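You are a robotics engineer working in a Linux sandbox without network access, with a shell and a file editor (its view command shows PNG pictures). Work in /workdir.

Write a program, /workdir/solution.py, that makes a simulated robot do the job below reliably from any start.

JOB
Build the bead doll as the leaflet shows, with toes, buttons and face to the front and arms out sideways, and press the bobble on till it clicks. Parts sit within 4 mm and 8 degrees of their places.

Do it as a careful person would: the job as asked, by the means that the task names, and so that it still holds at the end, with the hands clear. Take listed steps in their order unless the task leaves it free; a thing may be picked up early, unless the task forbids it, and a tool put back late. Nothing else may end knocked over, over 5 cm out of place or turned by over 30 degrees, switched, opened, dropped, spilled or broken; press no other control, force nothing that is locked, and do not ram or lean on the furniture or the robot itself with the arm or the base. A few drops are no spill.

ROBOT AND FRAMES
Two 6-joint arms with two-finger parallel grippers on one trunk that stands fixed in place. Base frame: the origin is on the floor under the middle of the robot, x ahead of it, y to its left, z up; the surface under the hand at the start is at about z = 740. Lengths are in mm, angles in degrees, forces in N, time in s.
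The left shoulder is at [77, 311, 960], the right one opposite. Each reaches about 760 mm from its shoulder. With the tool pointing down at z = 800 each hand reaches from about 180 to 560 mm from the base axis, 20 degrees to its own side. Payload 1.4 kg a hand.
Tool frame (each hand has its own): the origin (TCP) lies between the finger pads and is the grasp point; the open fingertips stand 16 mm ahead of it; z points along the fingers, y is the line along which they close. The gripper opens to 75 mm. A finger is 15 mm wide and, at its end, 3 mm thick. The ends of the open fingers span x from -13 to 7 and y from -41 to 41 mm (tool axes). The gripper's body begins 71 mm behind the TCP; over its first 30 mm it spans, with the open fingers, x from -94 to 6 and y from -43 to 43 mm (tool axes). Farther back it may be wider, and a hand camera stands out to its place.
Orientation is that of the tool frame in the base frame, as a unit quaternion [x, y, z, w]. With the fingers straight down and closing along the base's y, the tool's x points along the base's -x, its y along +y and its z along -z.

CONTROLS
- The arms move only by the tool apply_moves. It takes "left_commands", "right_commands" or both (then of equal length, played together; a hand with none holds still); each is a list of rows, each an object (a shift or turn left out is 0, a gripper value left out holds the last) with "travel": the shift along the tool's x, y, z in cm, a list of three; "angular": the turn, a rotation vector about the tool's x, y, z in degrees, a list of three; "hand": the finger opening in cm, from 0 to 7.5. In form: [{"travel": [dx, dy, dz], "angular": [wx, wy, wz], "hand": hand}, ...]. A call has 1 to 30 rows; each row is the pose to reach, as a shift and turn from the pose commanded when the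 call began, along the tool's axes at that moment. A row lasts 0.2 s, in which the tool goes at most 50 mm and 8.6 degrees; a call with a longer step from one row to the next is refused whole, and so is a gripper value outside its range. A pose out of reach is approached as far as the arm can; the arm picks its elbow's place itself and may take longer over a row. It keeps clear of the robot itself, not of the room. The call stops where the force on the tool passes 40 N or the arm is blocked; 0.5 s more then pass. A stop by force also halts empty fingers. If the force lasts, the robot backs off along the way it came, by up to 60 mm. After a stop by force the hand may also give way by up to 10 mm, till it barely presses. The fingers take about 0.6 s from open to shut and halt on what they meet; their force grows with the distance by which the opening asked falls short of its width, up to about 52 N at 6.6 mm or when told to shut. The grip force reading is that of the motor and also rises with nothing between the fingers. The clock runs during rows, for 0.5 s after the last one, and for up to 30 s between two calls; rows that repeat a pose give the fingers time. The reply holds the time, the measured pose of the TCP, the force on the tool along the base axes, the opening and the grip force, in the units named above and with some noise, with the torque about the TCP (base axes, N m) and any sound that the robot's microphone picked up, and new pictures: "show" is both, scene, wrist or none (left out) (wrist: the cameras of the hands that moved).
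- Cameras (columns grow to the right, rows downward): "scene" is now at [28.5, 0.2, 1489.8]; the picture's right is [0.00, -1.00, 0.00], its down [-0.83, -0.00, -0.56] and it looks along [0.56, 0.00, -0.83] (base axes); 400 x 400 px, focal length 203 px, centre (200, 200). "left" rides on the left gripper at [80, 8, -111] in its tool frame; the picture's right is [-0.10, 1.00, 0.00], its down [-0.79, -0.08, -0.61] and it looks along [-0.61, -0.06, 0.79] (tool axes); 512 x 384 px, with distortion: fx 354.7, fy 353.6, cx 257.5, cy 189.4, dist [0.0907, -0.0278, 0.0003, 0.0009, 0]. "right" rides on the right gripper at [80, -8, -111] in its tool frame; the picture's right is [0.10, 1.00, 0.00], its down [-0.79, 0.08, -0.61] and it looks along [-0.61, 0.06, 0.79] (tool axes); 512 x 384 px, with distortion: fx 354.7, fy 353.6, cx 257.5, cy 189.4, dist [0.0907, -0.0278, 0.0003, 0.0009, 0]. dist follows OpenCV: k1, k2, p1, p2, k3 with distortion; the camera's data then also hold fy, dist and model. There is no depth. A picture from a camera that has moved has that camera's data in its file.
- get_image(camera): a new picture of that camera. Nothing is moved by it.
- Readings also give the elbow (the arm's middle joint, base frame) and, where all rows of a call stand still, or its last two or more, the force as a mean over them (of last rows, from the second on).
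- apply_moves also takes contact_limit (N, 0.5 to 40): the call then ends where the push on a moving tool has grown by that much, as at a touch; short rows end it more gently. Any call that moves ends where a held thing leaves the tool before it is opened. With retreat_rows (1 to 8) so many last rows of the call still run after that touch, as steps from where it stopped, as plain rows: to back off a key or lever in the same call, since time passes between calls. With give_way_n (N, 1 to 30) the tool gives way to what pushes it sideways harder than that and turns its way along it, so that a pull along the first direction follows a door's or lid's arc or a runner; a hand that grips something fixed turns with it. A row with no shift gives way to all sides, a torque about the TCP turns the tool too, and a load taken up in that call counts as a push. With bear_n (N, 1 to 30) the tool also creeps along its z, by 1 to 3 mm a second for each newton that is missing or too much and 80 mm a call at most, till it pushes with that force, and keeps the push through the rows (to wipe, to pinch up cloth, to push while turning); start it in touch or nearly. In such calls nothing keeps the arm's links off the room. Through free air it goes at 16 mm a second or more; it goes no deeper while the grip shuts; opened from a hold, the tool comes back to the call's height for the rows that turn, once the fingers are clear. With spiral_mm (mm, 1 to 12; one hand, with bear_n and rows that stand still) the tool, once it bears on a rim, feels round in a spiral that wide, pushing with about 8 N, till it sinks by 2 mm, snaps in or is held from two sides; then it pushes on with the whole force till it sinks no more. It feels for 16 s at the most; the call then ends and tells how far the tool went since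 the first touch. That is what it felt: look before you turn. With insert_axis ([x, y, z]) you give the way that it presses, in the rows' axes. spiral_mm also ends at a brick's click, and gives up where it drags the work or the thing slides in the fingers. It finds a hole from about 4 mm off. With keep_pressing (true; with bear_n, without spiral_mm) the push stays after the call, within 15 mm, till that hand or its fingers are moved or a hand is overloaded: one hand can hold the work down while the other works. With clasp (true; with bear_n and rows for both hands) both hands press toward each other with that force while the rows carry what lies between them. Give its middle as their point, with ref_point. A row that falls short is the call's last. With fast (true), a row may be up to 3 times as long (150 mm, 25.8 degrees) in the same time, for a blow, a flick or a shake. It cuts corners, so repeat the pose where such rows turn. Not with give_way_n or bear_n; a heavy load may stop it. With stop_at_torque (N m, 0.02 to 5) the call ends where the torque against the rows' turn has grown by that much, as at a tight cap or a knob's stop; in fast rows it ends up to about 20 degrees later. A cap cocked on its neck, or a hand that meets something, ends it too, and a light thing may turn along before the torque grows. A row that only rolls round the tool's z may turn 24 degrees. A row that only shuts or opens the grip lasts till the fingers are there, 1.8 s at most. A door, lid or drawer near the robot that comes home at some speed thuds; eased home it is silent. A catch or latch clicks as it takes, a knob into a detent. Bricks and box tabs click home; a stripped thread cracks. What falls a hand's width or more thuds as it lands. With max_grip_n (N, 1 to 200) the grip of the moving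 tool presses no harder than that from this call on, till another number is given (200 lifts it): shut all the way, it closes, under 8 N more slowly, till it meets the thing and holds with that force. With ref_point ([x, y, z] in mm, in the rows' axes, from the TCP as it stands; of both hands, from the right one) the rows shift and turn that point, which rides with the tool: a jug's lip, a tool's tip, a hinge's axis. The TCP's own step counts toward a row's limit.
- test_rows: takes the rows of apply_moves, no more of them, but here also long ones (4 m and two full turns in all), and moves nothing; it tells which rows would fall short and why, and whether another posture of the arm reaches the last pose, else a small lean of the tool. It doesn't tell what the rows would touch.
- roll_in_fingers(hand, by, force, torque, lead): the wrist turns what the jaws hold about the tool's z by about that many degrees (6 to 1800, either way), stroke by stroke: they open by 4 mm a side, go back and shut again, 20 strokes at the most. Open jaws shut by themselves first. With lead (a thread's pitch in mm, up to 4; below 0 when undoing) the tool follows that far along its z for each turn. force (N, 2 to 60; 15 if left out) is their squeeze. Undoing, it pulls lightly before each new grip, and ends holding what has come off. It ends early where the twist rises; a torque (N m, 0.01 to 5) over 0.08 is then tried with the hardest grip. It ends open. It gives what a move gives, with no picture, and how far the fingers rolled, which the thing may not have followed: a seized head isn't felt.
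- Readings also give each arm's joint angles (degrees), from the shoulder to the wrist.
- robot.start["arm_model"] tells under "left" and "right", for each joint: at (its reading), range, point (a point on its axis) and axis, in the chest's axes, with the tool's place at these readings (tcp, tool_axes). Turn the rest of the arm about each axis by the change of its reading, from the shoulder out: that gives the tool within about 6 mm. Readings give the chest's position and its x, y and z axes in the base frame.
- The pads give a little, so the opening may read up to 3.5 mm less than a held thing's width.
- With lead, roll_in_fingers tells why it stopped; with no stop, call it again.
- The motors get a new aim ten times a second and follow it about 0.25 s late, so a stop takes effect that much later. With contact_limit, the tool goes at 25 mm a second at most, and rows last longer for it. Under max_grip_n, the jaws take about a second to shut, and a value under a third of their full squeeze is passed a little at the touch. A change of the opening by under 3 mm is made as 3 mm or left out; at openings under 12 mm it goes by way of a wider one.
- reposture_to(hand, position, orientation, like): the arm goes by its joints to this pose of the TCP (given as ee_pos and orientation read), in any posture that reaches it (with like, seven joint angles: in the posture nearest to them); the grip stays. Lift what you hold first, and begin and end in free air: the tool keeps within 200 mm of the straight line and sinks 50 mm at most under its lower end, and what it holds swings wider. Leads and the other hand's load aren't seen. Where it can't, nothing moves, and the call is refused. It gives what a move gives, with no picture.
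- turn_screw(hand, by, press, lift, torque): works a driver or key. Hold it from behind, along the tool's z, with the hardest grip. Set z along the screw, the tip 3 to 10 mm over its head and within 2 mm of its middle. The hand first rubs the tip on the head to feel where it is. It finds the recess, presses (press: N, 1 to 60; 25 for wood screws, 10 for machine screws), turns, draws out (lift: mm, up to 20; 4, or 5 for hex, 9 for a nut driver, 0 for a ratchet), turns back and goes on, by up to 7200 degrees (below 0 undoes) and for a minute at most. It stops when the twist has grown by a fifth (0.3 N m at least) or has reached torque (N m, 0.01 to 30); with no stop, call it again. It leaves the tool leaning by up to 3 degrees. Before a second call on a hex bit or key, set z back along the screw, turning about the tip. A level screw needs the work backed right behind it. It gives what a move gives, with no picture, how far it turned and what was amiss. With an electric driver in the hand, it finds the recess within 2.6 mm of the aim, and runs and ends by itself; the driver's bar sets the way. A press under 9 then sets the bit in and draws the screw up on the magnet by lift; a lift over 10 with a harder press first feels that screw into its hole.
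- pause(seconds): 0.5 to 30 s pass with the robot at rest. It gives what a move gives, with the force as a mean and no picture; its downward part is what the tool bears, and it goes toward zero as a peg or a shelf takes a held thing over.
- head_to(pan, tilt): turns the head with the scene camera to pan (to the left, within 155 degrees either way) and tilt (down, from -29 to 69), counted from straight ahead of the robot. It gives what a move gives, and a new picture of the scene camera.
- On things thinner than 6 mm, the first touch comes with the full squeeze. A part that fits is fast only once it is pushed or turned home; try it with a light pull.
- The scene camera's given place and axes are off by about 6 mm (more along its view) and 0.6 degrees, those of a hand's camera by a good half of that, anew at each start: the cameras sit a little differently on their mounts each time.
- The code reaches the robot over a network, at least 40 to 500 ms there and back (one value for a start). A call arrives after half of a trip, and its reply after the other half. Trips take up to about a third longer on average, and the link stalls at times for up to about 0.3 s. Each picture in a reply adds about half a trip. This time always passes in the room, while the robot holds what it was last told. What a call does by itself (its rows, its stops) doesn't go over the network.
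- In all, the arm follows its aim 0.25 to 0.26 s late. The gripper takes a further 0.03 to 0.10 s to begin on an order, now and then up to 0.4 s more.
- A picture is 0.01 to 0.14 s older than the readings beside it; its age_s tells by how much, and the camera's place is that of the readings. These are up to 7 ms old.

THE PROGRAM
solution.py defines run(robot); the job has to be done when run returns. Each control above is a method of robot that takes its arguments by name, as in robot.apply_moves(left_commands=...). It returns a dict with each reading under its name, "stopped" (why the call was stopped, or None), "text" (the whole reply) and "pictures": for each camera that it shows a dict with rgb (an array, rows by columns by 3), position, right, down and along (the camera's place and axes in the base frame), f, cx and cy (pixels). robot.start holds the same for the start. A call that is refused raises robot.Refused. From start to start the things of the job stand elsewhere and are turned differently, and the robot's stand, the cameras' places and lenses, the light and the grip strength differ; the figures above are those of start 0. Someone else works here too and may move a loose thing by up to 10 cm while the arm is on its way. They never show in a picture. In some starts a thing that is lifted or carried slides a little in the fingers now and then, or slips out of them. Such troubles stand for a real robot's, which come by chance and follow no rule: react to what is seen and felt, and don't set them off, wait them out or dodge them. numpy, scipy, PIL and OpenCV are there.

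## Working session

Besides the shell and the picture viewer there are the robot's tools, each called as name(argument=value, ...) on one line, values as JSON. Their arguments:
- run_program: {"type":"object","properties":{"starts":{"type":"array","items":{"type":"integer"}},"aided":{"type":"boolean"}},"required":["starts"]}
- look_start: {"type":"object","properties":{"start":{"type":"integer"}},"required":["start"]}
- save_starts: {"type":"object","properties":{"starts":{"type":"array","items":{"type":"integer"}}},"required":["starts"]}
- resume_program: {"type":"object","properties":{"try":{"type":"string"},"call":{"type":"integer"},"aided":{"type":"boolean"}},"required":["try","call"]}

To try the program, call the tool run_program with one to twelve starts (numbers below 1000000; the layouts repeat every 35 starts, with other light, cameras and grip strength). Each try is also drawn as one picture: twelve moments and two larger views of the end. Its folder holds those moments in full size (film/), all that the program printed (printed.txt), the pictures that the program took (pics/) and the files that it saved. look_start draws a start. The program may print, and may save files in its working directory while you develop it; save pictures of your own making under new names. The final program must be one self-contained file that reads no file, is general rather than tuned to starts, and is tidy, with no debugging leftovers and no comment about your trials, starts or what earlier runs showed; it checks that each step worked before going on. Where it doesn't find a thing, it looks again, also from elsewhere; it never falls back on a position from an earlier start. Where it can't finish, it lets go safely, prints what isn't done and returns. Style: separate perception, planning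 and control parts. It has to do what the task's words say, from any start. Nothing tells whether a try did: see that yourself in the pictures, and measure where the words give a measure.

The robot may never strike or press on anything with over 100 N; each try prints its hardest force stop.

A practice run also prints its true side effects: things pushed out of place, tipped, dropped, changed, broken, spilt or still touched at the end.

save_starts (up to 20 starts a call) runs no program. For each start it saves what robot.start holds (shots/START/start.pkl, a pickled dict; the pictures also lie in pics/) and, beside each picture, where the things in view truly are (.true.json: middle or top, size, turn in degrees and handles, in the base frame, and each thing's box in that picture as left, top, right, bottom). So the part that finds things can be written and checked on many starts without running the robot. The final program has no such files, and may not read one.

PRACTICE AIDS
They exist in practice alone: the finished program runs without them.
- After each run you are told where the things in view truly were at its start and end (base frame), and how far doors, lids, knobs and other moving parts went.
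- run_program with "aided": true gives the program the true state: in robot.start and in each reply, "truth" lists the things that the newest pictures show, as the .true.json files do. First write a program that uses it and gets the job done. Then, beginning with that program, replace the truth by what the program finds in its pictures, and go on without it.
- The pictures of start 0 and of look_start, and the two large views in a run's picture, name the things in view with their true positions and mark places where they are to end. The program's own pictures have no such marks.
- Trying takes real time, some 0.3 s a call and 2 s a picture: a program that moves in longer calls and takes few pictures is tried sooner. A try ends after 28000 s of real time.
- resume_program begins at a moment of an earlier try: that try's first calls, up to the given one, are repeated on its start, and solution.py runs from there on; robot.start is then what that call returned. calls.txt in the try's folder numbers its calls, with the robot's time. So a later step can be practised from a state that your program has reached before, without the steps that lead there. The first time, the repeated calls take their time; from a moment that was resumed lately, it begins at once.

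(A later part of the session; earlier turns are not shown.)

```bash
cd /workdir; cat src/scene.py
```

```text
from world import *
# ---- begin
# ======================================================================================
# Perception, part 3: finding the parts, following them, and telling which way they face
# ======================================================================================
def silhouette(picture, place, solids, corner, size):
    mask = np.zeros(size[::-1], np.uint8)
    for solid in solids:
        seen = apply(place, solid.corners)
        seen = seen[seen[:, 2] > 8]
        if len(seen) > 2:
            pixels = np.clip(picture.project(seen) - corner, -2000, 2000)
            cv2.fillConvexPoly(mask, cv2.convexHull(np.int32(pixels * 8)), 1, shift=3)
    return mask


def window(image, corner, size):
    return cv2.warpAffine(image.astype(np.float32), np.c_[np.eye(2), -corner], (size, size))


def in_own_axes(place, spread):
    axes = np.kron(np.eye(2), place[:3, :3])
    return axes.T @ spread @ axes


def resting_spread(kind, fallen, across):
    """How far a part may be from one of its attitudes. An arm hangs loosely on its post."""
    if fallen:
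        return spread_of(across, 6, 14, 12)
    return spread_of(across, *((0.8, 2.5) if kind == "arm" else (0.15, 0.15)), 10 * (kind in SHAPED))


class Sighting:
    """One picture of a hand's camera, set against what is known of the room."""

    def __init__(self, world, side, picture, stance):
        self.world, self.side, self.picture, self.stance = world, side, picture, stance
        self.fits, self.kind_maps = {}, {}

    def enter(self):
        """Put the arms of the filter where they were when the picture was taken."""
        for side, (q, opening) in self.stance.items():
            self.world.move_arm(side, q, opening)
        self.aim()

    def aim(self):
        self.camera = self.world.arms[self.side].camera()
        self.view = inverse(self.camera)
        self.hands = [(self.view @ arm.tool(), finger_shape(round(arm.opening, 1)) + palm_shape(round(arm.opening)))
                      for arm in self.world.arms.values()]

    def others(self, body=None):
        return self.hands + [(self.view @ self.world.pose_of(other), other.solids) for other in self.world.bodies
                             if other is not body and not other.misses]

    @cached_property
    def open_view(self):
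        """The pixels that no hand hides."""
        hidden = sum(silhouette(self.picture, place, solids, 0, self.picture.size) for place, solids in self.hands)
        return cv2.dilate(hidden, np.ones((5, 5), np.uint8)) == 0

    def kind_map(self, kind):
        """How surely each pixel shows the bulk of that kind, from 0 to 255."""
        if kind not in self.kind_maps:
            maps = [self.picture.paint_map(name) for name in KINDS[kind].paints if name != "black"]
            gap = 7 if kind in ("stocking", "plinth", "rest") else 3
            self.kind_maps[kind] = cv2.morphologyEx(np.max(maps, 0), cv2.MORPH_CLOSE, np.ones((gap, gap)))
        return self.kind_maps[kind]

    def shows(self, kind, place):
        middle = apply(place, middle_of(kind)[None])[0]
        return middle[2] > 30 and self.picture.holds(self.picture.project(middle), -60 * 350 / middle[2])

    def filled(self, kind, place, others):
        """The share of a part that is in plain view, and the shares of that which show its paints and bare table."""
        mask = silhouette(self.picture, place, bulk(kind), -100, self.picture.size + 200)
        pixels = np.argwhere(mask[100:-100, 100:-100])[:, ::-1]
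        if len(pixels) < 30:
            return 0.0, 0.0, 0.0
        share, pixels = len(pixels) / mask.sum(), pixels[::len(pixels) // 150 + 1]
        free = cast([(place, bulk(kind)), *others], self.picture.rays(pixels))[1] <= 0
        if free.sum() < 8:
            return 0.0, 0.0, 0.0
        columns, rows = pixels[free].T
        bare, lit = self.picture.bare[rows, columns] > 0.3, 0.2 + (self.picture.colours[rows, columns, 2] > -2.3)
        return share * free.mean(), np.average(self.kind_map(kind)[rows, columns], weights=lit) / 255, bare.mean()

    def fit(self, kind, solids, place, spread, others, sure=False):
        """The fit of a part, if the picture bears it out. If it is sure to be there, a peg of it is enough."""
        fit = Fit(self.picture, place, spread, solids, others)
        if fit.count >= 10 and fit.quality > 0.35:
            if (sure and fit.count >= 20 and fit.quality > 0.5) or self.filled(kind, fit.place, others)[1] > 0.38:
                return fit

    def follow_fingers(self):
        opening = self.world.arms[self.side].opening
        place, spread = self.world.spread_seen(self.side, None)
        fit = Fit(self.picture, place, spread, finger_shape(round(opening, 1)), [(place, palm_shape(round(opening)))])
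        if fit.quality > 0.5 and self.world.surprise(self.side, None, fit) < 25:
            self.world.absorb(self.side, None, fit)
            self.aim()

    def follow(self, body, hint=None):
        """Correct the filter by a part's place in the picture, or note that the part is not where it should be."""
        place, spread = self.world.spread_seen(self.side, body)
        if hint is not None:
            place, spread = self.view @ hint, in_own_axes(hint, spread_of(2, 2, 2, 4))
        if not self.shows(body.kind, place) and not body.mounted:
            return
        others = self.others(body)
        fit = self.fit(body.kind, body.solids, place, spread, others, body.mounted or bool(body.holder))
        if fit and fit.quality > 0.45 and 30 < self.world.surprise(self.side, body, fit) and not body.holder:
            self.world.loosen([body], spread_of(0.8, 0.1, 0.1, 1.5))
        if fit and self.world.surprise(self.side, body, fit) < 30:
            self.world.absorb(self.side, body, fit)
            self.aim()
            self.fits[body], body.misses = fit, 0
            body.seen_from.append(self.camera[:3, 3])
        else:
            share, painted, bare = self.filled(body.kind, place, others)
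            near = place[2, 3] < 260 and share > 0.9
            body.misses += share > 0.6 and (bare > (0.12 if near else 0.3) or painted < 0.25 or (near and bool(body.holder)))

    def take_in(self):
        self.enter()
        self.fits = {}
        self.follow_fingers()
        for body in sorted(self.world.bodies, key=lambda body: (body.misses, list(KINDS).index(body.kind))):
            self.follow(body)

    def vote(self, body):
        """Gather votes on where a part's front is."""
        places = self.fits[body].place @ upright((0, 0, 0), YAWS)
        body.votes += self.outline_votes(body, places) if body.kind == "wig" else self.mark_votes(body, places)

    def mark_votes(self, body, places):
        """For each pose: how well the marks that would be in view stand out from what surrounds them."""
        marks = [solid for solid in SHAPES[body.kind] if solid.mark]
        centres = np.array([solid.centre for solid in marks] or [(x, 0, z) for x in (-15, 15) for z in (19, 25, 31, 37)])
        paints = [solid.paint for solid in marks] or PAINT_NAMES.index("beech")
        seen, normals = apply(places, centres), unit(centres * [1, 1, 0]) @ np.swapaxes(places[:, :3, :3], 1, 2)
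        pixels, distance = self.picture.project(seen), np.linalg.norm(seen, axis=-1)
        facing = np.clip(-(normals * unit(seen)).sum(-1) * 2.5 - 0.4, 0, 1) if marks else 1
        clear = cast(self.others(body), unit(seen).reshape(-1, 3))[0].reshape(distance.shape) > distance
        clear &= self.picture.holds(pixels, 8)
        size = 2.0 * self.picture.focal[0] / distance.mean()
        inner, outer = (cv2.GaussianBlur(self.picture.colours, (0, 0), size * k) for k in (0.35, 1.6))
        towards = PAINT_TABLE[paints, :3] - PAINT_TABLE[bulk(body.kind)[0].paint, :3]
        stress = np.array([3.0, 2.0, 0.6])
        contrast = (sample(inner - outer, pixels) * stress ** 2 * towards).sum(-1) / ((stress * towards) ** 2).sum(-1)
        return (facing * clear * np.clip(contrast * 12 - 0.6, -0.6, 1)).sum(1) * min(1.0, size / 2.5)

    def outline_votes(self, body, places):
        """For each pose: how well the silhouette covers the part's paint."""
        middle = apply(places[0], middle_of(body.kind)[None])[0]
        half = int(40 * self.picture.focal[0] / middle[2])
        corner = np.int32(self.picture.project(middle)) - half
        gain = window(self.open_view * (self.kind_map(body.kind) / 255 - 0.5), corner, 2 * half)
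        masks = [silhouette(self.picture, place, bulk(body.kind), corner, (2 * half,) * 2) for place in places]
        return (np.array(masks) * gain).sum((1, 2)) * 4 / half

    def unexplained(self):
        mask = np.zeros(self.picture.size[::-1], np.uint8)
        for body in self.fits:
            if body in self.world.bodies:
                mask |= silhouette(self.picture, self.fits[body].place, bulk(body.kind), 0, self.picture.size)
        return self.open_view & (cv2.dilate(mask, np.ones((3, 3), np.uint8)) == 0)

    def patches(self, kind, free):
        """Patches of a kind's main paint that are about its size: their middles and their depths."""
        main = KINDS[kind].paints[0]
        mask = free & ((self.kind_map(kind) if kind == "stocking" else self.picture.paint_map(main)) > 127)
        mask = cv2.morphologyEx(np.uint8(mask), cv2.MORPH_OPEN, np.ones((3, 3)))
        _, _, stats, centres = cv2.connectedComponentsWithStats(mask)
        sizes = np.sort(np.ptp(np.vstack([solid.corners for solid in bulk(kind) if PAINT_NAMES[solid.paint] == main]), axis=0))
        for area, centre in zip(stats[1:, cv2.CC_STAT_AREA], centres[1:]):
            ray = self.picture.rays(centre)[0]
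            distance = (TABLE + 20 - self.camera[2, 3]) / min(self.camera[2, :3] @ ray, -1e-3)
            x, y, _ = apply(self.camera, distance * ray[None])[0]
            area *= (distance / self.picture.focal[0]) ** 2 * ray[2] ** 3
            if distance < 640 and 120 < x < 800 and -420 < y < 560:
                if 0.2 * sizes[0] * sizes[1] < area < 2.6 * sizes[1] * sizes[2]:
                    yield centre, distance * ray[2]

    def laid(self, attitude, point, pixel):
        """The pose on the table in which that point of a part is seen at that pixel."""
        ray = self.camera[:3, :3] @ self.picture.rays(pixel)[0]
        anchor = apply(attitude, point[None])[0] - self.camera[:3, 3]
        return shifted(attitude, ray * anchor[2] / min(ray[2], -0.05) - anchor)

    def guesses(self, kind, tumbled):
        """Poses in which a part would cover a patch of its paint, as (overlap, fallen, pose)."""
        unexplained = self.unexplained()
        reach = max(np.linalg.norm(solid.corners - middle_of(kind), axis=1).max() for solid in bulk(kind))
        point = bulk(kind)[0].centre if kind == "arm" else middle_of(kind)
        for centre, depth in self.patches(kind, unexplained):
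            half = int((1.8 if kind == "arm" else 1.3) * reach * self.picture.focal[0] / depth) + 4
            slack, corner = half // (8 if kind == "arm" else 2), np.int32(centre) - half
            free = window(unexplained, corner - slack, 2 * (half + slack))
            paint = window(self.kind_map(kind), corner - slack, 2 * (half + slack)) * free / 255
            for number, attitude in enumerate(attitudes(kind)[:None if tumbled else 1]):
                yaws = np.arange(0, 360 if number else KINDS[kind].period, 15.0) if number or kind in SHAPED else [0.0]
                best = (0,)
                for turned in upright(TABLE * Z, yaws) @ attitude:
                    place = self.view @ self.laid(turned, point, centre)
                    mask = np.float32(silhouette(self.picture, place, bulk(kind), corner, (2 * half,) * 2))
                    _, score, _, at = cv2.minMaxLoc(cv2.matchTemplate(paint - 0.4 * free, mask, cv2.TM_CCORR))
                    if score > best[0]:
                        best = (score, turned, mask, *at)
                if best[0]:
                    _, turned, mask, column, row = best
                    mask = np.pad(mask, ((row, 2 * slack - row), (column, 2 * slack - column)))
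                    around = cv2.dilate(mask, np.ones((half // 3 | 1,) * 2)) - mask
                    overlap = (mask * paint).sum() / ((mask * free).sum() + (around * paint).sum())
                    if overlap > 0.36 and (mask * free).sum() > 0.55 * mask.sum():
                        yield overlap, number > 0, self.laid(turned, point, centre + [column - slack, row - slack])


class Find:
    """A guess at a part, tried against several pictures, the first being the one it came from."""

    SHAKE = np.diag([1.3, 1.3, 1.3, 0.4, 0.4, 0.4]) ** 2

    def __init__(self, kind, fallen, place, sightings, spread=None):
        self.kind, self.fallen, self.place, self.score, self.views = kind, fallen, place, 0.0, 0
        self.spread = resting_spread(kind, fallen, 4) if spread is None else spread
        spread, solids = in_own_axes(place, self.spread), plain(kind)
        for sighting in sightings:
            expected = sighting.view @ self.place
            if not sighting.shows(kind, expected):
                continue
            others = sighting.others()
            fit = sighting.fit(kind, solids, expected, spread + self.SHAKE, others)
            if fit:
                information = np.linalg.solve(np.eye(6) + fit.information @ self.SHAKE, fit.information)
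                gain = spread @ np.linalg.solve(np.eye(6) + information @ spread, information)
                self.place, spread = nudged(self.place, gain @ step_between(expected, fit.place)), spread - gain @ spread
                self.score += fit.count * (fit.quality - 0.35) * (0.85 if fallen else 1)
                self.views += 1
            elif sighting.filled(kind, expected, others)[0] > 0.6:
                self.score -= 10
            if self.score <= 0:
                return

    @property
    def middle(self):
        return apply(self.place, middle_of(self.kind)[None])[0]


class Scene:
    """Everything that the hands' cameras have seen."""

    LANDMARKS = ("skirt", "hat", "wig", "bodice", "plinth", "flounce", "sash", "ruff")

    def __init__(self, start):
        self.world = World(start)
        self.table_samples = {side: [] for side in SIDES}

    def learn_light(self, side, data):
        self.table_samples[side].append(table_colour(data["rgb"]))

    def sighting(self, side, data, stance):
        white = np.median(np.vstack(self.table_samples[side]), axis=0)
        return Sighting(self.world, side, Picture(data, white), stance)

    def search(self, wanted, sightings, tumbled=(), haunts=None):
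        """The best finds, so many of each kind at most, no two at one place. Haunts are poses on pegs to try as well."""
        guesses = [(overlap, kind, fallen, place, sighting) for sighting in sightings for kind in wanted
                   for overlap, fallen, place in sighting.guesses(kind, kind in tumbled)]
        finds = [Find(kind, False, place, sightings[-2:][::order], spread_of(1, 3, 3, 12)) for order in (1, -1)
                 for kind, places in (haunts or {}).items() for place in places
                 if all(body.misses or np.linalg.norm(body.place[:2, 3] - place[:2, 3]) > 8
                        for body in self.world.of_kind(kind))]
        for _, kind, fallen, place, source in sorted(guesses, key=lambda guess: -guess[0]):
            middle = apply(place, middle_of(kind)[None])[0]
            tried = [find for find in finds if find.kind == kind and np.linalg.norm(find.middle - middle) < 12]
            if sum(find.score > 0 for find in tried) < (8 if fallen else 3 if kind in SHAPED else 2):
                others = sorted(sightings, key=lambda s: (s is not source) * np.linalg.norm(s.camera[:3, 3] - middle))
                finds.append(Find(kind, fallen, place, others))
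        chosen = []
        for find in sorted(finds, key=lambda find: (find.views < 2, -find.score)):
            if (find.score > 6 and sum(other.kind == find.kind for other in chosen) < wanted[find.kind]
                    and all(not self.clash(find, other) for other in chosen)):
                chosen.append(find)
        return chosen

    @staticmethod
    def clash(a, b):
        """Whether two finds claim the same room. An arm may lie on other things."""
        if (a.kind == "arm") != (b.kind == "arm") and "bodice" not in (a.kind, b.kind):
            return False
        return np.linalg.norm(a.middle - b.middle) < (60 if {a.kind, b.kind} & {"plinth", "rest"} else 24)

    def calibrate(self, sightings):
        """Learn the arms' errors from the parts that are easiest to tell, picture by picture."""
        for sighting in sightings:
            sighting.take_in()
            wanted = {kind: 1 for kind in self.LANDMARKS if not any(body.kind == kind for body in sighting.fits)}
            for find in self.search(wanted, [sighting]):
                for body in self.world.of_kind(find.kind):
                    sighting.follow(body, find.place)
                if find.score > 10 and not any(body.kind == find.kind for body in sighting.fits):
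                    body = self.world.add(find.kind, find.place, resting_spread(find.kind, False, 30))
                    sighting.follow(body, find.place)
        for body in self.world.bodies[::-1]:
            self.world.remove(body)
        self.world.covariance *= 4

    def wanted(self):
        counts = {kind: KINDS[kind].count - sum(body.mounted or not body.misses or body.holder is not None
                                                for body in self.world.of_kind(kind)) for kind in KINDS}
        return {kind: count for kind, count in counts.items() if count > 0}

    def take_stock(self, sightings, tumbled=(), haunts=None):
        """Find the parts that are missing or have been moved, from pictures between which nothing has moved."""
        for sighting in sightings:
            sighting.enter()
        found = []
        for find in self.search(self.wanted(), sightings, ("arm", *tumbled), haunts):
            if find.views < 2 and find.score < 10:
                continue
            lost = [body for body in self.world.of_kind(find.kind) if body.misses and not body.mounted and not body.holder]
            if lost:
                body = min(lost, key=lambda body: np.linalg.norm(body.place[:3, 3] - find.place[:3, 3]))
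                self.world.put(body, find.place, find.spread)
                body.forget()
            else:
                body = self.world.add(find.kind, find.place, find.spread)
            body.fallen = find.fallen
            found.append(body)
        if found:
            self.take_in(sightings)
        return found

    def take_in(self, sightings):
        voters = [body for body in self.world.bodies if body.kind in MARKED and not body.holder
                  and not (body.faced and body.mounted and body.kind in ("plinth", "skirt"))]
        for sighting in sightings:
            sighting.take_in()
            for body in voters:
                if body in sighting.fits:
                    sighting.vote(body)
        for body in voters:
            self.count_votes(body)

    def count_votes(self, body):
        """Turn a part's frame to its front once the votes agree on it."""
        votes = np.where(YAWS % 180 == 0, body.votes, -np.inf) if body.kind == "bodice" else body.votes
        best, period = votes.argmax(), KINDS[body.kind].period
        rivals = np.abs((YAWS - YAWS[best] + period / 2) % period - period / 2) > 22
        if votes[best] > votes[rivals].max() + 2 and (votes[best] > 1.5 or body.kind in ("bodice", "wig")):
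            if not body.faced or votes[best] > votes[[-1, 0, 1]].max() + 2:
                self.world.spin(body, YAWS[best], 2.0 if body.kind == "bodice" else 4.0)
                body.votes, body.faced = np.roll(body.votes, -best), True
```

```bash
cd /workdir; cat src/planning.py
```

```text
from world import *
from scipy.spatial import cKDTree
from scipy.spatial.distance import cdist
import heapq
# ---- begin
# ======================================================================================
# Planning, part 1: free space and ways through it. The robot is a set of balls (x, y, z, radius).
# ======================================================================================
def balls(points, radius):
    points = np.reshape(points, (-1, 3))
    return np.c_[points, np.full(len(points), radius)]


def thinned(points, spacing):
    return points[np.unique(np.round(points / spacing), axis=0, return_index=True)[1]]


@lru_cache(None)
def finger_balls():
    tip, root = finger_shape(0)[2:]
    return np.vstack([balls(thinned(tip.skin(2.5), 1.8), 0.8), balls(thinned(root.skin(4.5), 4.5), 1.6)])


def hand_balls(side, opening, fine=True):
    camera, half = np.array(CAMERA_BOX[side]), opening / 2
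    body = [balls([(-44, 0, z) for z in range(-110, -200, -22)], 36), balls(camera, 22),
            balls(np.linspace((-10, 0, -122), camera, 5), 16)]
    if not fine:
        return np.vstack([*body, *[balls([(x, sign * (half + y), z) for sign in (-1, 1)], radius) for x, y, z, radius in
                                   ((-5, 2, 2, 17), (-18, 8, -28, 30), (-15, 12, -68, 32), (-70, 12, -70, 34))]])
    finger = finger_balls() + [0, half, 0, 0]
    palm = [(x, y, -77) for x in np.linspace(-88, 0, 9) for y in np.linspace(-half - 19, half + 19, 9)]
    return np.vstack([finger, finger * [1, -1, 1, 1], balls(palm, 13), *body])


def link_balls(arm, q):
    """Balls along the arm, from the foot of its shoulder to the wrist."""
    _, points, axes = arm.chain.forward(q + arm.bend(q))
    foot, shoulder, elbow, knuckle = np.moveaxis(points[..., :4, :], -2, 0)
    wrist, swing = apply(arm.chain.pose(q + arm.bend(q)), np.array([[-44, 0, -166.3]]))[..., 0, :], axes[..., 4, :]
    centres = [foot - 50 * Z, foot, *np.linspace(shoulder, elbow, 7), *np.linspace(elbow, knuckle, 7)[1:],
               (knuckle + wrist) / 2 + 45 * swing, wrist + 60 * swing, wrist]
    return apply(arm.base(), np.stack(centres, -2)), np.array([62] * 3 + [46] * 6 + [42] * 6 + [38] * 3)


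class Space:
    """What one arm has to keep clear of: the parts, the furniture, and the robot itself."""

    AROUND = turn(Z, np.arange(0.0, 360.0, 10.0))[:, :2, 0]

    def __init__(self, world, side, without=(), other_posture=None):
        self.side, self.arm = side, world.arms[side]
        standing = [body for body in world.bodies if body.holder != side and body not in without]
        self.tree = cKDTree(np.vstack([np.zeros(3), *[apply(world.pose_of(body), skin_points(body.kind))
                                                      for body in standing]]))
        corners = [world.pose_of(body)[:2, 3] for body in world.bodies] + [(60, 300), (60, -300), (420, 0)]
        self.extent = (np.array(corners) @ self.AROUND.T).max(0)
        other = world.arms[opposite(side)]
        q = other.q if other_posture is None else other_posture
        hand, (links, radii) = hand_balls(opposite(side), other.opening, False), link_balls(other, q)
        self.other = np.vstack([apply(other.tool(q), hand[:, :3]), links]), np.r_[hand[:, 3], radii]

    def room_gaps(self, points, radii):
        """Clearance to what is not modelled: the leaflet leans back behind the parts, and the robot's stand is near."""
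        x, y, z = np.moveaxis(points, -1, 0)
        outside = (points[..., :2] @ self.AROUND.T - self.extent).max(-1)
        leaflet = np.maximum(0.84 * (75 + 0.65 * (z - TABLE) - outside), z - 1040)
        stand = np.minimum(np.hypot(np.maximum(x - 159, 0), np.maximum(z - 856, 0)), np.maximum(x - 50, np.abs(y) - 130))
        return (np.minimum(leaflet, stand) - radii).min(-1)

    def limbs(self, q, opening):
        """For each posture: the centres of the balls of the hand and then of the arm, and their radii."""
        hand, (links, radii) = hand_balls(self.side, opening, False), link_balls(self.arm, q)
        return apply(self.arm.tool(q), hand[:, :3]), hand[:, 3], links, radii

    def apart(self, q, opening):
        """For each posture: the clearance to the other arm."""
        hand, hand_radii, links, radii = self.limbs(q, opening)
        return self.between(np.concatenate([hand, links[:, 8:]], 1), np.r_[hand_radii, radii[8:]], *self.other)

    def gaps(self, q, opening, load=None, reach=16.0):
        """For each posture: the clearance of the arm and its load to the parts, up to reach, and to the table."""
        fine, (hand, hand_radii, links, link_radii) = hand_balls(self.side, opening), self.limbs(q, opening)
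        if load is not None:
            fine = np.vstack([fine, balls(apply(load.place, thinned(skin_points(load.kind), 4.0)), 1.5)])
        body, radii = np.concatenate([hand, links[:, 8:]], 1), np.r_[hand_radii, link_radii[8:]]
        gaps = np.minimum(self.room_gaps(body, radii), self.between(body, radii, *self.other) - 12)
        own = np.linalg.norm(hand[:, :, None] - links[:, None, :8], axis=-1) - hand_radii[:, None] - link_radii[:8]
        gaps = np.minimum(np.minimum(gaps, own.min((1, 2)) - 4), reach)
        points = apply(self.arm.tool(q), fine[:, :3])
        for group, sizes in ((points[:, fine[:, 3] < 5], fine[fine[:, 3] < 5, 3]),
                             (points[:, fine[:, 3] >= 5], fine[fine[:, 3] >= 5, 3] + 4), (links[:, 8:], link_radii[8:] + 5)):
            live = gaps > 0
            distance = self.tree.query(group[live], distance_upper_bound=reach + sizes.max())[0]
            gaps[live] = np.minimum(gaps[live], (distance - sizes).min(1, initial=reach))
        low = np.minimum((points[..., 2] - (fine[:, 3] + 6) * (fine[:, 3] > 5)).min(1), (links[..., 2] - link_radii).min(1))
        return gaps, low - TABLE

    @staticmethod
    def between(points, radii, others, other_radii):
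        distance = cdist(points.reshape(-1, 3), others).reshape(len(points), -1, len(others))
        return (distance - radii[:, None] - other_radii).min((1, 2))


class Route:
    """The search for a way from one posture to another through free air. The clearance has to grow with the
    distance from both ends, once that is more than narrow. Away from the ends the way keeps to a height."""

    def __init__(self, space, ends, opening, load, narrow, height):
        self.space, self.arm, self.ends, self.opening, self.load = space, space.arm, np.array(ends), opening, load
        self.narrow, self.height, self.chance = narrow, height, np.random.default_rng(0)
        self.end_gaps, self.tools = self.gaps(self.ends), self.arm.tool(self.ends)

    @staticmethod
    def length(a, b):
        return np.linalg.norm((a - b) * [7, 8, 6, 4, 3, 1.5], axis=-1)

    def gaps(self, q):
        return np.minimum(*self.space.gaps(q, self.opening, self.load, 25.0))

    def high(self, q):
        at, tips = self.arm.tool(q)[:, :3, 3], self.tools[:, :3, 3]
        ramps = tips[:, 2] - 12 + 0.7 * np.maximum(cdist(at[:, :2], tips[:, :2]) - 25, 0)
        return at[:, 2] > np.minimum(ramps.min(1), TABLE + self.height)

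    def needed(self, q):
        beyond = np.maximum(self.length(q[:, None], self.ends) - self.narrow, 0)
        return np.minimum(20, (self.end_gaps - 2 + 0.05 * beyond).min(1))

    def free(self, a, b):
        way = np.linspace(b, a, int(self.length(a, b) / 14) + 2)
        return self.high(way).all() and all((self.gaps(way[k::4]) >= self.needed(way[k::4])).all()
                                            for k in range(min(4, len(way))))

    def over(self):
        """A way by one or two postures above the ends, or None."""
        backs = unit(np.cross(Z, self.tools[:, :3, 1]))
        nodes, room = self.arm.posture(np.vstack([shifted(self.tools, Z * up + backs * back) for back in (0, 60)
                                                  for up in (0, 45, 90, 135, 180) if up or back]))
        nodes, known = np.vstack([self.ends, nodes[(room > 2) & self.high(nodes) & (self.gaps(nodes) > 20)]]), {}
        lengths = self.length(nodes[:, None], nodes)
        totals = lengths[0, 2:, None] + 0.8 * lengths[2:, 2:] + lengths[1, 2:]
        for a, b in np.array(np.unravel_index(totals.ravel().argsort(), totals.shape)).T + 2:
            edges = [(0, a), (1, b), (a, b)][:2 + (a != b)]
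            if all(known.get(edge, True) for edge in edges):
                for edge in edges:
                    known[edge] = edge in known or self.free(*nodes[list(edge)])
                    if not known[edge]:
                        break
                else:
                    return [nodes[a], nodes[b], self.ends[1]][int(a == b):]

    def grown(self, rounds):
        """A way by two random trees that grow towards each other, or None."""
        def nearest(tree, q):
            return tree[self.length(np.array([branch[-1] for branch in tree]), q).argmin()]

        trees = [[[end]] for end in self.ends]
        for count in range(rounds):
            own, other = trees[count % 2], trees[1 - count % 2]
            aside = self.chance.uniform(0.3, 1.8) * self.chance.normal([0, -12, -12, 0, 0, 0], [12, 12, 14, 20, 20, 20])
            target = own[0][0] + self.chance.uniform(-0.2, 1.0) * (other[0][0] - own[0][0]) + aside
            target = np.clip(target, self.arm.chain.low + 3, self.arm.chain.high - 3)
            branch = nearest(own, target)
            step = branch[-1] + (target - branch[-1]) * min(1, self.chance.uniform(40, 260) / self.length(target, branch[-1]))
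            if self.free(branch[-1], step):
                own.append([*branch, step])
                meeting = nearest(other, step)
                if self.free(step, meeting[-1]):
                    return self.shortened((own[-1] + meeting[::-1])[::1 - count % 2 * 2])

    def shortened(self, way):
        if len(way) < 3:
            return way[1:]
        skip = next((k for k in range(len(way) - 1, 1, -1) if self.free(way[0], way[k])), 1)
        return [way[skip], *self.shortened(way[skip:])]

    def solve(self, rounds):
        return [self.ends[1]] if self.free(*self.ends) else self.over() or self.grown(rounds)


def viewpoints(world, side, other_posture, targets, across=None, facing=None, near=190.0):
    """Postures from which a hand's camera sees some points well, each with a cost. The line of sight is to be
    at right angles to across, or opposite to facing, if these are given."""
    arm, space, middle = world.arms[side], Space(world, side, (), other_posture), targets.mean(0)
    grid = np.meshgrid(np.arange(0, 360, 15.0), [-30, -15, 0, 15, 30, 45, 60], [22.0, 33.0], [-18.0, 0.0, 18.0],
                       near + np.array([0, 35, 70, 110, 160]))
    heading, pitch, ahead, aside, distance = (values.ravel() for values in grid)
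    axes = tool_axes(heading, pitch)
    sight = (axes @ turn(Y, -ahead) @ turn(X, aside))[:, :, 2]
    cameras = middle - distance[:, None] * sight
    q, room = arm.posture(pose(cameras - axes @ arm.mount()[:3, 3], axes))
    cost = (distance / 100 + np.abs(aside) / 60 + ((sight[:, 2] + 0.5) / 0.35) ** 2 + np.clip(12 - room, 0, 12) / 12
            + np.linalg.norm(q - arm.q, axis=1) / 400)
    if across is not None:
        cost += 3 * (unit(sight[:, :2]) @ unit(across[:2])) ** 2
    if facing is not None:
        cost += 3 * (1 + unit(sight[:, :2]) @ unit(facing[:2]))
    usable = np.flatnonzero((room > 4) & ((ahead < 30) | (aside == 0)))
    usable = usable[np.argsort(cost[usable])][:400]
    other = world.arms[opposite(side)]
    screens = [(other.tool(other_posture), finger_shape(round(other.opening)) + palm_shape(round(other.opening)))]
    screens += [(body.place, bulk(body.kind)) for body in world.bodies
                if not body.holder and 45 < np.linalg.norm(body.place[:3, 3] - middle) < 130]
    found = []
    for batch in np.array_split(usable, len(usable) // 40 + 1):
        for k in batch[np.minimum(*space.gaps(q[batch], OPEN)) > 14] if len(batch) else ():
            offsets = targets - cameras[k]
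            hit = cast([(shifted(place, -cameras[k]), solids) for place, solids in screens], unit(offsets))[0]
            hidden = np.mean(hit < np.linalg.norm(offsets, axis=1) - 3)
            found.append((cost[k] + 5 * hidden + max(0, 60 - space.apart(q[k][None], OPEN)[0]) / 15, k))
        if len(found) > 25:
            break
    return [(cost, side, q[k]) for cost, k in sorted(found)[:4]]


# ======================================================================================
# Planning, part 2: grips, and the fewest moves that bring a part to where it belongs
# ======================================================================================
PAD = np.array([0.0, 0.0, 10.5])
AZIMUTHS = np.arange(0.0, 360.0, 10.0)

# A way to grip: the point between the pads, the width there, the height under which the fingertips may not go,
# how far the fingers may close off the part's x (or y), a lean of the axis that is gripped round, how far the
# fingers stay back, and a cost.
Hold = namedtuple("Hold", "centre width floor off_x off_y lean back cost", defaults=(0, 180, -1, 0, 0, 0))
HOLDS = {
    "shoe": [Hold((0, 0, 8), 20.4, 0, 20), Hold((0, -9.7, 6), 39.8, 0, -1, 0, cost=1.5),
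             Hold((0, 0, 8), 21.0, 0, 40, cost=8.0)],
    "stocking": [Hold((0, 0, 24), 18), Hold((0, 0, 11), 18, cost=3.0)],
    "skirt": [Hold((0, 0, 100), 5.8), Hold((0, 0, 125), 5.8, cost=0.4)],
    "flounce": [Hold((0, 0, 4), 49.7)],
    "sash": [Hold((0, 0, 4), 28.4)],
    "bodice": [Hold((0, 0, 25), 30.8, 0, -1, 50)],
    "arm": [Hold((0, 0, 7.4), 19.2, -9, -1, 40), Hold((0, 0, 7.4), 14.8, -99, 0, lean=90, back=1, cost=1.5),
            Hold((0, 0, 7.4), 17.2, -99, 30, lean=90, back=1, cost=6.0),
            Hold((18, 0, -15.6), 8.4, -99, lean=-9.3, back=2, cost=1.5),
            Hold((18.9, 0, -21), 8.4, -99, lean=-9.3, back=2, cost=1.5),
            Hold((18.2, 0, -17), 8.4, -99, 20, lean=-9.3, back=4.5, cost=5.0)],
    "ruff": [Hold((0, 0, 4), 41)],
    "head": [Hold((0, 0, 15.8), 38)],
    "wig": [Hold((0, 0, 13), 45.8, 0, 20), Hold((0, 0, 22), 44.4, 16, cost=2.0)],
    "hat": [Hold((0, 0, 10), 29.6, 3), Hold((0, 0, 1), 54, -9, cost=6.0)],
    "bobble": [Hold((0, 0, 8.5), 19.4)],
}


class Grips:
    """Poses of the tool in a part's frame, by column (a hold and a pitch) and azimuth."""

    def __init__(self, kind, pitches):
        tools, self.widths, costs = [], [], []
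        tree, top = cKDTree(skin_points(kind)), skin_points(kind)[:, 2].max()
        for hold in HOLDS[kind]:
            off_x = np.abs(AZIMUTHS % 180 - 90)
            allowed = (off_x <= hold.off_x) | (90 - off_x <= hold.off_y)
            hand = hand_balls("left", hold.width + 9)
            for pitch in pitches:
                tool = pose(hold.centre, turn(Y, hold.lean) @ tool_axes(AZIMUTHS, pitch)) @ pose(-PAD - hold.back * Z)
                tips = apply(tool[0], np.array([(x, 0, FINGER[0][0]) for x in FINGER[0][1:3]]))[:, 2]
                tool = shifted(tool, Z * max(0, hold.floor + 1.8 - tips.min()) * (-45 < pitch < 75))
                tool = shifted(tool, Z * min(0, top - 1.8 - tips.max()) * (not -135 < pitch < 135))
                gaps = (tree.query(apply(tool, hand[:, :3]), distance_upper_bound=45)[0] - hand[:, 3]).min(1)
                tools.append(tool)
                self.widths.append(hold.width)
                costs.append(np.where(allowed & (gaps > 1.0), hold.cost + 2 / np.maximum(gaps, 0.1) - 0.5, np.inf))
        self.tools, self.costs = np.array(tools), np.array(costs)


@lru_cache(None)
def grips(kind, all_round):
    return Grips(kind, np.r_[np.arange(-180.0, 180.0, 10.0) if all_round else np.arange(-30.0, 71.0, 10.0), 45, 55])


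class Stop:
    """A pose in which a part can be let go. It is reached straight down from rise, and may drop the last bit.
    A peg is given as the part that it belongs to and the height of its tip."""

    def __init__(self, place, rise=35.0, cost=0.0, drop=0.0, peg=None):
        self.place, self.rise, self.cost, self.drop, self.peg = place, rise, cost, drop, peg

    def shares_peg(self, other):
        return bool(self.peg and other.peg and self.peg[0] is other.peg[0]
                    and np.linalg.norm(self.place[:2, 3] - other.place[:2, 3]) < 8)


Grasp = namedtuple("Grasp", "cost side grip width")
# A move ends at a stop, or in the air where the other hand takes the part with its own grasp.
Move = namedtuple("Move", "cost grasp place stop drop taker", defaults=(None, 0.0, None))


class Journey:
    """The search for the cheapest sequence of moves of a part, by either hand, by way of stops."""

    LEG = 6.0

    def __init__(self, world, body, start, goals, parking):
        self.world, self.body, self.round = world, body, not KINDS[body.kind].period
        self.spaces = [Space(world, side, [body], parking[opposite(side)]) for side in SIDES]
        table = grips(body.kind, body.fallen or body.kind == "arm")
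        self.tools, self.widths, self.grip_costs = table.tools, np.array(table.widths), table.costs
        if body.holder:
            self.tools = np.vstack([self.tools, (upright((0, 0, 0), AZIMUTHS) @ inverse(body.place))[None]])
            self.widths = np.r_[self.widths, body.width]
            self.grip_costs = np.vstack([self.grip_costs, np.where((AZIMUTHS == 0) | self.round, 0, np.inf)])
        self.start, self.goals = start, goals
        self.stops, self.costs, self.drops, self.checked = [], {}, {}, {}
        self.add([start] * bool(start) + goals)

    def add(self, stops):
        """Cost of each grip of each hand at these stops, as far as reach and earlier trouble go."""
        for stop in stops:
            tools = stop.place @ self.tools
            costs = np.full((2, *self.grip_costs.shape), np.inf)
            likely = np.isfinite(self.grip_costs) & (tools[..., 2, 2] < 0.05) & (np.abs(tools[..., 2, 1]) < 0.45)
            tools = tools[likely]
            pitch = np.degrees(np.arctan2(-tools[:, 2, 0], -tools[:, 2, 2]))
            for k, space in enumerate(self.spaces):
                room = space.arm.posture(np.array([shifted(tools, Z * h) for h in (0, stop.rise + 8)]))[1].min(0)
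                cost = (self.grip_costs[likely] + ((pitch - 25) / 55) ** 2) / 2 + 8 / np.maximum(room, 1)
                for side, tool in self.body.troubles:
                    cost += 3.0 * (side == space.side) * (np.abs((tools - tool)[:, :3] * [1, 1, 1, 0.008]).max((1, 2)) < 0.4)
                costs[k][likely] = np.where(room > (2.5 if self.body.holder else 4), cost, np.inf)
            self.stops.append(stop)
            self.costs[stop], self.drops[stop] = costs, np.zeros(costs.shape)
            self.checked[stop] = ~np.isfinite(costs)

    def check(self, stop, side, column):
        """Add the cost of tight room, for all azimuths of one column."""
        space, picked = self.spaces[side], (side, column, ~self.checked[stop][side, column])
        tools = (stop.place @ self.tools[column])[picked[2]]
        heights = np.r_[np.arange(0, stop.drop + 1, 12.0), stop.drop + min(stop.rise, 20)]
        q = space.arm.posture(np.vstack([shifted(tools, Z * height) for height in heights]))[0]
        gaps, table = (values.reshape(len(heights), -1) for values in space.gaps(q, self.widths[column] + 4, reach=10.0))
        gaps = np.minimum.accumulate(np.where(table > 0.6, gaps, 0)[::-1])[::-1][:-1]
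        extra = np.where(gaps > 0.7, 4 / np.maximum(gaps, 0.1) + heights[:-1, None] / 25, np.inf)
        self.costs[stop][picked] += extra.min(0)
        self.drops[stop][picked] = heights[extra.argmin(0)]
        self.checked[stop][side, column] = True

    def exact(self, stop):
        for side, column in np.argwhere(~self.checked[stop].all(-1)):
            self.check(stop, side, column)
        return self.costs[stop]

    def cheapest(self):
        """The best way by the costs known so far, as (stop, index of the grip) for each taking and leaving."""
        full = np.array([self.costs[stop] for stop in self.stops])
        costs = (full.min(-1, keepdims=True) if self.round else full).reshape(len(self.stops), -1)
        own = np.array([stop.cost for stop in self.stops])
        remaining, onward = np.where([stop in self.goals for stop in self.stops], own, np.inf), {}
        for _ in range(5 if len(self.stops) > len(self.goals) + 1 - bool(self.body.holder) else 0):
            arriving = costs + remaining[:, None]
            leaving = costs + arriving.min(0) + self.LEG + own[:, None]
            for k in np.flatnonzero(leaving.min(1) < remaining - 1e-6):
                if self.stops[k] not in (self.start, *self.goals):
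                    remaining[k], onward[k] = leaving[k].min(), leaving[k].argmin()
        arriving = costs + remaining[:, None]
        shape = (*full.shape[1:3], 1 if self.round else len(AZIMUTHS))
        if self.start:
            grip = (costs[0] + arriving.min(0)).argmin()
            total, visits = costs[0, grip] + arriving[:, grip].min(), [(0, grip)]
        else:
            grip = np.ravel_multi_index((SIDES.index(self.body.holder), shape[1] - 1, 0), shape)
            total, visits = arriving[:, grip].min(), []
        while np.isfinite(total):
            k = arriving[:, grip].argmin()
            visits.append((k, grip))
            if k not in onward:
                break
            grip = onward[k]
            visits.append((k, grip))
        indices = [(self.stops[k], *np.unravel_index(grip, shape)) for k, grip in visits]
        return total, [(stop, (side, column, self.costs[stop][side, column].argmin() if self.round else azimuth))
                       for stop, side, column, azimuth in indices]

    def solve(self):
        """The first move of the best way, or None."""
        while True:
            total, visits = self.cheapest()
            if not np.isfinite(total):
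                return None
            unchecked = [(stop, index) for stop, index in visits if not self.checked[stop][index]]
            for stop, index in unchecked:
                if not self.checked[stop][index]:
                    self.check(stop, *index[:2])
            if not unchecked:
                break
        (_, taken), (stop, left) = visits[0], visits[bool(self.start)]
        grip = self.tools[taken[1:]] if self.start else inverse(self.body.place)
        place = stop.place @ self.tools[left[1:]] @ inverse(grip)
        return Move(total, Grasp(0.0, SIDES[left[0]], grip, self.widths[left[1]]), place, stop, self.drops[stop][left])


@lru_cache(None)
def swept_hand(width):
    """A hand that opens from a width to let a part go: a tree of its fingers' points, and its larger balls."""
    finger = thinned(finger_balls()[finger_balls()[:, 2] > -40, :3], 3.0)
    points = [(finger + Y * (width + slack) / 2) * [1, sign, 1] for sign in (-1, 1) for slack in (0, Relay.SLACK)]
    large = np.vstack([hand_balls(side, width + Relay.SLACK, False) for side in SIDES])
    return cKDTree(np.vstack(points)), large[large[:, 2] < -50]


class Relay:
    """The search for a way to pass a part from hand to hand, as often as needed, between taking and leaving it."""

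    SLACK, STAND_OFF, PASS = 16.0, 60.0, 5.5

    def __init__(self, journey):
        self.journey, self.world, self.body = journey, journey.world, journey.body
        self.chance = np.random.default_rng(len(self.body.troubles))

    def some(self, costs, count):
        """So many cheap grasps for each hand, with some variety."""
        grasps = []
        for side, table in zip(SIDES, costs):
            order = (table + self.chance.uniform(0, 2.5, table.shape)).argsort(None)[:count]
            grasps += [Grasp(table[k], side, self.journey.tools[k], self.journey.widths[k[0]])
                       for k in zip(*np.unravel_index(order, table.shape)) if np.isfinite(table[k])]
        return grasps

    def crowding(self, a, b):
        """The cost of the tight room between two hands that hold the part at once."""
        relative = inverse(a.grip) @ b.grip
        (tree, large), (other_tree, other_large) = swept_hand(a.width), swept_hand(b.width)
        if Space.between(apply(relative, other_large[:, :3])[None], other_large[:, 3], large[:, :3], large[:, 3]) < 15:
            return np.inf
        gap = min(tree.query(apply(relative, other_tree.data), distance_upper_bound=14)[0].min(), 14) - 1
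        return 14 / gap + relative[2, 2] / 2 - 0.5 if gap > 3 else np.inf

    def meeting(self, a, b):
        """A pose of the part in which both hands get at it with room to spare, or None."""
        places = pose(self.chance.uniform((280, -140, 880), (480, 220, 1100), (6000, 3)),
                      Rotation.from_quat(self.chance.normal(size=(6000, 4))).as_matrix())
        places = places[np.linalg.norm(places[:, :2, 3] - self.world.of_kind("plinth")[0].place[:2, 3], axis=1) > 100]
        q, room = zip(*[self.world.arms[grasp.side].posture(places @ grasp.grip @ pose(-back * Z))
                        for grasp in (a, b) for back in (0, self.STAND_OFF)])
        room = np.min(room, 0)
        for k in np.argsort(places[:, 2, 3] / 25 - np.minimum(room, 22))[:25]:
            ways = [Space(self.world, grasp.side, [self.body], other[k]).gaps(own[k][None], grasp.width + self.SLACK)
                    for grasp, own, other in ((a, q[1], q[2]), (b, q[3], q[0])) if room[k] > 8]
            if ways and np.min(ways) > 10:
                return places[k]

    def grasps(self):
        """Grasps to take the part with, to pass it on with, and to leave it with."""
        journey, body = self.journey, self.body
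        known = slice(None, -1 if body.holder else None)
        if body.holder:
            takes = [Grasp(0.0, body.holder, inverse(body.place), body.width)]
        else:
            takes = self.some(journey.exact(journey.start), 30)
        ends = np.min([journey.exact(goal)[:, known] for goal in journey.goals], 0)
        leaves = self.some(ends.min(-1, keepdims=True) + 0 * AZIMUTHS if journey.round else ends, 60)
        middles = []
        for width in np.unique(journey.widths[known]):
            costs = np.where(journey.widths[known, None] == width, journey.grip_costs[known] / 2, np.inf)
            middles += self.some([costs] * 2, 45)
        return takes, middles, leaves

    def cheapest(self, nodes, takes, leaves, links):
        """The cheapest chain of grasps by their numbers, and its cost. Links are costed only when it matters."""
        sides, axes = np.array([node.side for node in nodes]), np.array([node.grip[:3, 2] for node in nodes])
        ahead = np.full(len(nodes), self.PASS + min(nodes[k].cost for k in leaves))
        ahead[leaves], settled = 0, set()
        queue = sorted((nodes[k].cost + ahead[k], True, (k,)) for k in takes)
        while queue:
            total, costed, chain = heapq.heappop(queue)
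            last, link = chain[-1], chain[-2:]
            if last in settled or not np.isfinite(total):
                continue
            if not costed:
                if link not in links:
                    links[link] = self.crowding(*(nodes[k] for k in link))
                heapq.heappush(queue, (total + links[link], True, chain))
            elif last in leaves:
                return total, chain
            else:
                settled.add(last)
                for k in np.flatnonzero((sides != sides[last]) & (axes @ axes[last] < 0.15)):
                    if k not in takes:
                        heapq.heappush(queue, (total - ahead[last] + self.PASS + nodes[k].cost + ahead[k], False, (*chain, k)))
        return np.inf, ()

    def solve(self):
        """The first move of the cheapest chain of grasps in which the hands can meet, or None."""
        takes, middles, leaves = self.grasps()
        nodes, links, places = [*takes, *middles, *leaves], {}, {}
        for _ in range(25 if takes and leaves else 0):
            total, chain = self.cheapest(nodes, range(len(takes)), range(len(nodes) - len(leaves), len(nodes)), links)
            if not chain:
                return None
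            for link in zip(chain, chain[1:]):
                if link not in places:
                    places[link] = self.meeting(*(nodes[k] for k in link))
                if places[link] is None:
                    links[link] = np.inf
                    break
            else:
                return Move(total, nodes[chain[0]], places[chain[:2]], taker=nodes[chain[1]])
```

```bash
cd /workdir; cat w/dev.py; cat w/armdbg.py; grep -n '^\[2[56][0-9]\]\|^\[27[0-9]\]\|^\[280\]' runs/027_start33/log.txt | cut -c1-330 | head -40
```

```text
import sys; sys.path.insert(0,'/workdir/w'); sys.path.insert(0,'/workdir/src')
import os,pickle,time,traceback,json,resource
from job import *
import hands as H
from tr import true_pose
from zoom import zoom
np.set_printoptions(precision=1,suppress=True,linewidth=220)
class Proxy:
    def __init__(s,robot): s.robot=robot; s.start=robot.start; s.Refused=robot.Refused; s.n=0; s.truth=robot.start.get('truth'); s.pics=0; s.last=robot.start; s.log=open('log.txt','w',buffering=1); s.calls=open('moves.txt','w',buffering=1)
    def __getattr__(s,name):
        def call(**kw):
            s.n+=1
            r=getattr(s.robot,name)(**kw); s.last=r
            if r.get('pictures'): s.pics+=len(r['pictures']); s.truth=r.get('truth') or s.truth
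            side='left' if 'left_commands' in kw or kw.get('hand')=='left' else 'right'
            print(s.n,name,side,len(kw.get(side+'_commands',[])),{k:v for k,v in kw.items() if 'commands' not in k},r.get(side+'_ee_pos'),r.get(side+'_force'),r.get(side+'_width'),r.get(side+'_finger_force'),r.get('stopped'),{k:v for k,v in r.items() if k not in s.start},file=s.calls)
            return r
        return call
R=None
def say(*a): print(f'[{R.n}]',*a,file=R.log)
class P(pickle.Pickler):
    def persistent_id(s,o): return 'robot' if o is R else None
class U(pickle.Unpickler):
    def persistent_load(s,i): return R
def hp(T): return f"h{wrap(bearing(T[:3,1])-90):.0f}p{np.degrees(np.arctan2(-T[2,0],-T[2,2])):.0f}"
def truth_of(kind,near):
    c=[(np.linalg.norm(np.array(t['centre'])-near),i,t) for i,t in enumerate(R.truth or []) if true_pose(t)[0]==kind]
    return min(c)[2] if c else None
class Dev(Builder):
    focus=None
    def note(s,word,body=None,*more):
        if isinstance(body,list):
            for b in body: s.note(word,b,b not in more[0])
            return
        W=s.world; s.hands.sync(); out=''
        if body is not None:
            s.focus=body; T=W.pose_of(body); t=truth_of(body.kind,T[:3,3]); out=f"{body.kind} est {T[:3,3]} y{yaw_of(T):.1f} t{tilt_of(T):.1f}{'' if body.faced else ' unfaced'}"
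            if t:
                TT=true_pose(t)[1]; out+=f" | true {TT[:3,3] if TT is not None else t['centre']} y{t['yaw']:.0f} t{t['tilt']}"
                if s.doll:
                    p=truth_of('plinth',T[:3,3])
                    if p and word in('hover','aligned','lowered','released','checked'): out+=f" | plinth est {s.doll.plinth.place[:2,3]} y{yaw_of(s.doll.plinth.place):.1f} true {p['centre'][:2]} y{p['yaw']:.0f} t{p['tilt']}"
            if body.holder: out+=f" | w{s.arms[body.holder].opening:.1f} inhand {body.place[:3,3]}"
        if word=='plan' and more[0]:
            m=more[0]; g=m.grasp; out+=f" | {g.side} w{g.width} {hp(T@g.grip)}>{hp(m.place@g.grip)} cost {m.cost:.1f} drop {m.drop} to {m.place[:3,3]}"+(f" taker w{m.taker.width} {hp(m.place@m.taker.grip)}" if m.taker else ''); more=()
        if word=='next':
            if more[0]==s.last_kind and not (more[0]=='arm' and not any(b.holder for b in W.bodies)): return
            if R.n!=s.saved_at:
                s.saved_at=R.n; s.last_kind=more[0]
                with open(f'state_{R.n}_{more[0]}.pkl','wb') as f: P(f).dump(s)
            say('=====',more[0],f'cpu {time.process_time():.0f} wall {time.time()-T0:.0f} pics {R.pics} mem {resource.getrusage(0).ru_maxrss//1024}')
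            if more[0]==CFG.get('stop','never'): raise SystemExit
            return
        say(word,out,*more)
    last_kind=''; saved_at=-1
B=None
old=H.Hands.look
def look(s,side,*a,**k):
    S=old(s,side,*a,**k); b=B.focus
    if b is not None and b.place is not None:
        z=zoom(S,apply(s.world.pose_of(b),middle_of(b.kind)[None])[0],55,330)
        if z is not None:
            cv2.putText(z,f"{R.n} {side[0]} {b.kind} "+(f"{S.fits[b].quality:.2f}" if b in S.fits else 'X'),(3,14),0,.5,(255,255,0)); os.makedirs('z',exist_ok=True); cv2.imwrite(f'z/{R.n:04d}.png',z[...,::-1])
    say('   look',side,' '.join(f"{o.kind[:4]}{S.fits[o].quality:.2f}".replace('0.','.') for o in S.fits),'MISS '+' '.join(o.kind for o in s.world.bodies if o.misses) if any(o.misses for o in s.world.bodies) else '')
    return S
H.Hands.look=look
def run(robot,cfg):
    global R,B,CFG,T0
    R=Proxy(robot); CFG=cfg; T0=time.time()
    try:
        if cfg.get('state'):
            B=U(open(cfg['state'],'rb')).load(); R.n=int(cfg['state'].split('state_')[1].split('_')[0])
        else:
            say('cpus',os.cpu_count(),len(os.sched_getaffinity(0))); B=Dev(R); B.survey()
        if cfg.get('do'): cfg['do'](B)
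        else:
            B.build(); B.finish(); say('UNDONE',B.doll.undone()); print('undone',B.doll.undone())
    except SystemExit: pass
    except Exception: say(traceback.format_exc()); print(traceback.format_exc()[-300:])
    say(f'END cpu {time.process_time():.0f} wall {time.time()-T0:.0f} pics {R.pics}')
import control
oldt=control.Arm.twitch
TW=open('twitch.txt','w',buffering=1) if 'runs' in os.getcwd() else None
def twitch(s,change,*a,**k):
    q=s.q.copy(); d=s.drag+s.boost+s.LOAD_DRAG*np.abs(s.chain.load(q)); r=oldt(s,change,*a,**k)
    if TW: print(R.n,SIDES.index(s.side),*np.r_[q,change,s.q-q,d.ravel()].round(3),file=TW)
    return r
control.Arm.twitch=twitch
import sys; sys.path.insert(0,'/workdir/w')
from fake import *
np.set_printoptions(precision=1,suppress=True,linewidth=200)
def upto(n,kind):
    B=make(n); D=B.doll; W=B.world
    for step in STEPS:
        if step.kind==kind: break
        for b in W.of_kind(step.kind):
            b.place=D.goals(b)[0].place; b.mounted=True; b.fallen=False
    return B
if __name__=='__main__':
  for n in map(int,sys.argv[1:]):
    B=upto(n,'arm' ); D=B.doll; W=B.world
    print('layout',n,'plinth',D.plinth.place[:2,3],round(yaw_of(D.plinth.place)),'rest',W.of_kind('rest')[0].place[:2,3],round(yaw_of(W.of_kind('rest')[0].place)))
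    for b in W.of_kind('arm'):
        J=Journey(W,b,D.departure(b),D.goals(b),B.hands.parking)
        s=J.exact(J.start); nh=len(HOLDS['arm']); nc=len(J.tools)//nh
        print(' arm',b.place[:3,3],round(yaw_of(b.place)),round(tilt_of(b.place)),b.place[2,:3],'start',[[int(np.isfinite(s[k,h*nc:(h+1)*nc]).sum()) for h in range(nh)] for k in range(2)],end=' ')
        out=[]
        for g in D.goals(b):
            J=Journey(W,b,D.departure(b),[g],B.hands.parking); m=J.solve(); r=Relay(J).solve(); out.append((m and round(float(m.cost),1), r and round(float(r.cost),1)))
        print(out)
import json,glob
def picture(run,call):
    k=sum('show' in l for l in open(f'/workdir/runs/{run}/moves.txt').readlines()[:call])
    fs=sorted((int(f.split('/')[-1].split('_')[0]),f) for f in glob.glob(f'/workdir/runs/{run}/pics/*.json')); f=[f for n,f in fs if n][k-1]
    d=json.load(open(f)); d['rgb']=cv2.imread(f[:-4]+'png')[...,::-1]; return f.split('_')[-1][:-5],d
def replay(run,call,state=None):
    st=max((int(f.split('state_')[1].split('_')[0]),f) for f in glob.glob(f'/workdir/runs/{run}/state_*') if int(f.split('state_')[1].split('_')[0])<=(state or call))[1]
    B=dev.U(open(st,'rb')).load(); W=B.world; side,d=picture(run,call)
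    l=open(f'/workdir/runs/{run}/moves.txt').readlines()[call-1]; w=float(l.split(']')[2].split()[0])
    T=pose(d['position'],rotation(rotation_vector(np.c_[d['right'],d['down'],d['along']])))@inverse(W.arms[side].nominal_mount); q=W.arms[side].chain.solve(T)[0]
    S=B.scene.sighting(side,d,{side:(q,w),opposite(side):(B.hands.parking[opposite(side)],75.)}); S.enter(); S.follow_fingers(); return B,S
98:[256]    look left hat.90 bodi.79 plin.89 flou.77 shoe.68 shoe.82 bobb.96 stoc.83 stoc.87 head.43 rest.73 arm.61 
99:[256] released stocking est [350.8 186.8 771.2] y46.6 t0.1 | true [354. 188. 771.] y-175 t0 | plinth est [360.1 174.9] y-53.6 true [363.0, 176.0] y-54 t0
100:[256] ===== skirt cpu 72 wall 670 pics 64 mem 268
101:[256] plan skirt est [172.  359.1 740. ] y2.2 t0.1 | true [176. 360. 740.] y2 t0 | left w5.8 h-28p-10>h96p-10 cost 3.1 drop 0.0 to [360.1 174.8 806.9]
102:[259]    look left wig.81 plin.76 sash.88 bobb.97 ruff.80 
103:[262]    look left wig.73 plin.73 sash.91 bobb.97 ruff.73 
104:[262] trouble  the skirt is not as it was
105:[263] search  {'skirt': 1} [array([172. , 359.1, 760. ])]
106:[266]    look left wig.80 sash.84 skir.77 
107:[268]    look left skir.53 sash.93 
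108:[268] plan skirt est [171.9 359.3 740. ] y2.1 t0.1 | true [176. 360. 740.] y2 t0 | right w5.8 h132p70>h76p70 cost 3.9 drop 0.0 to [359.9 175.  806.9]
109:[272]    look right  
110:[275]    look right  
111:[280]    look right  
112:[280] trouble  the skirt is not as it was
```

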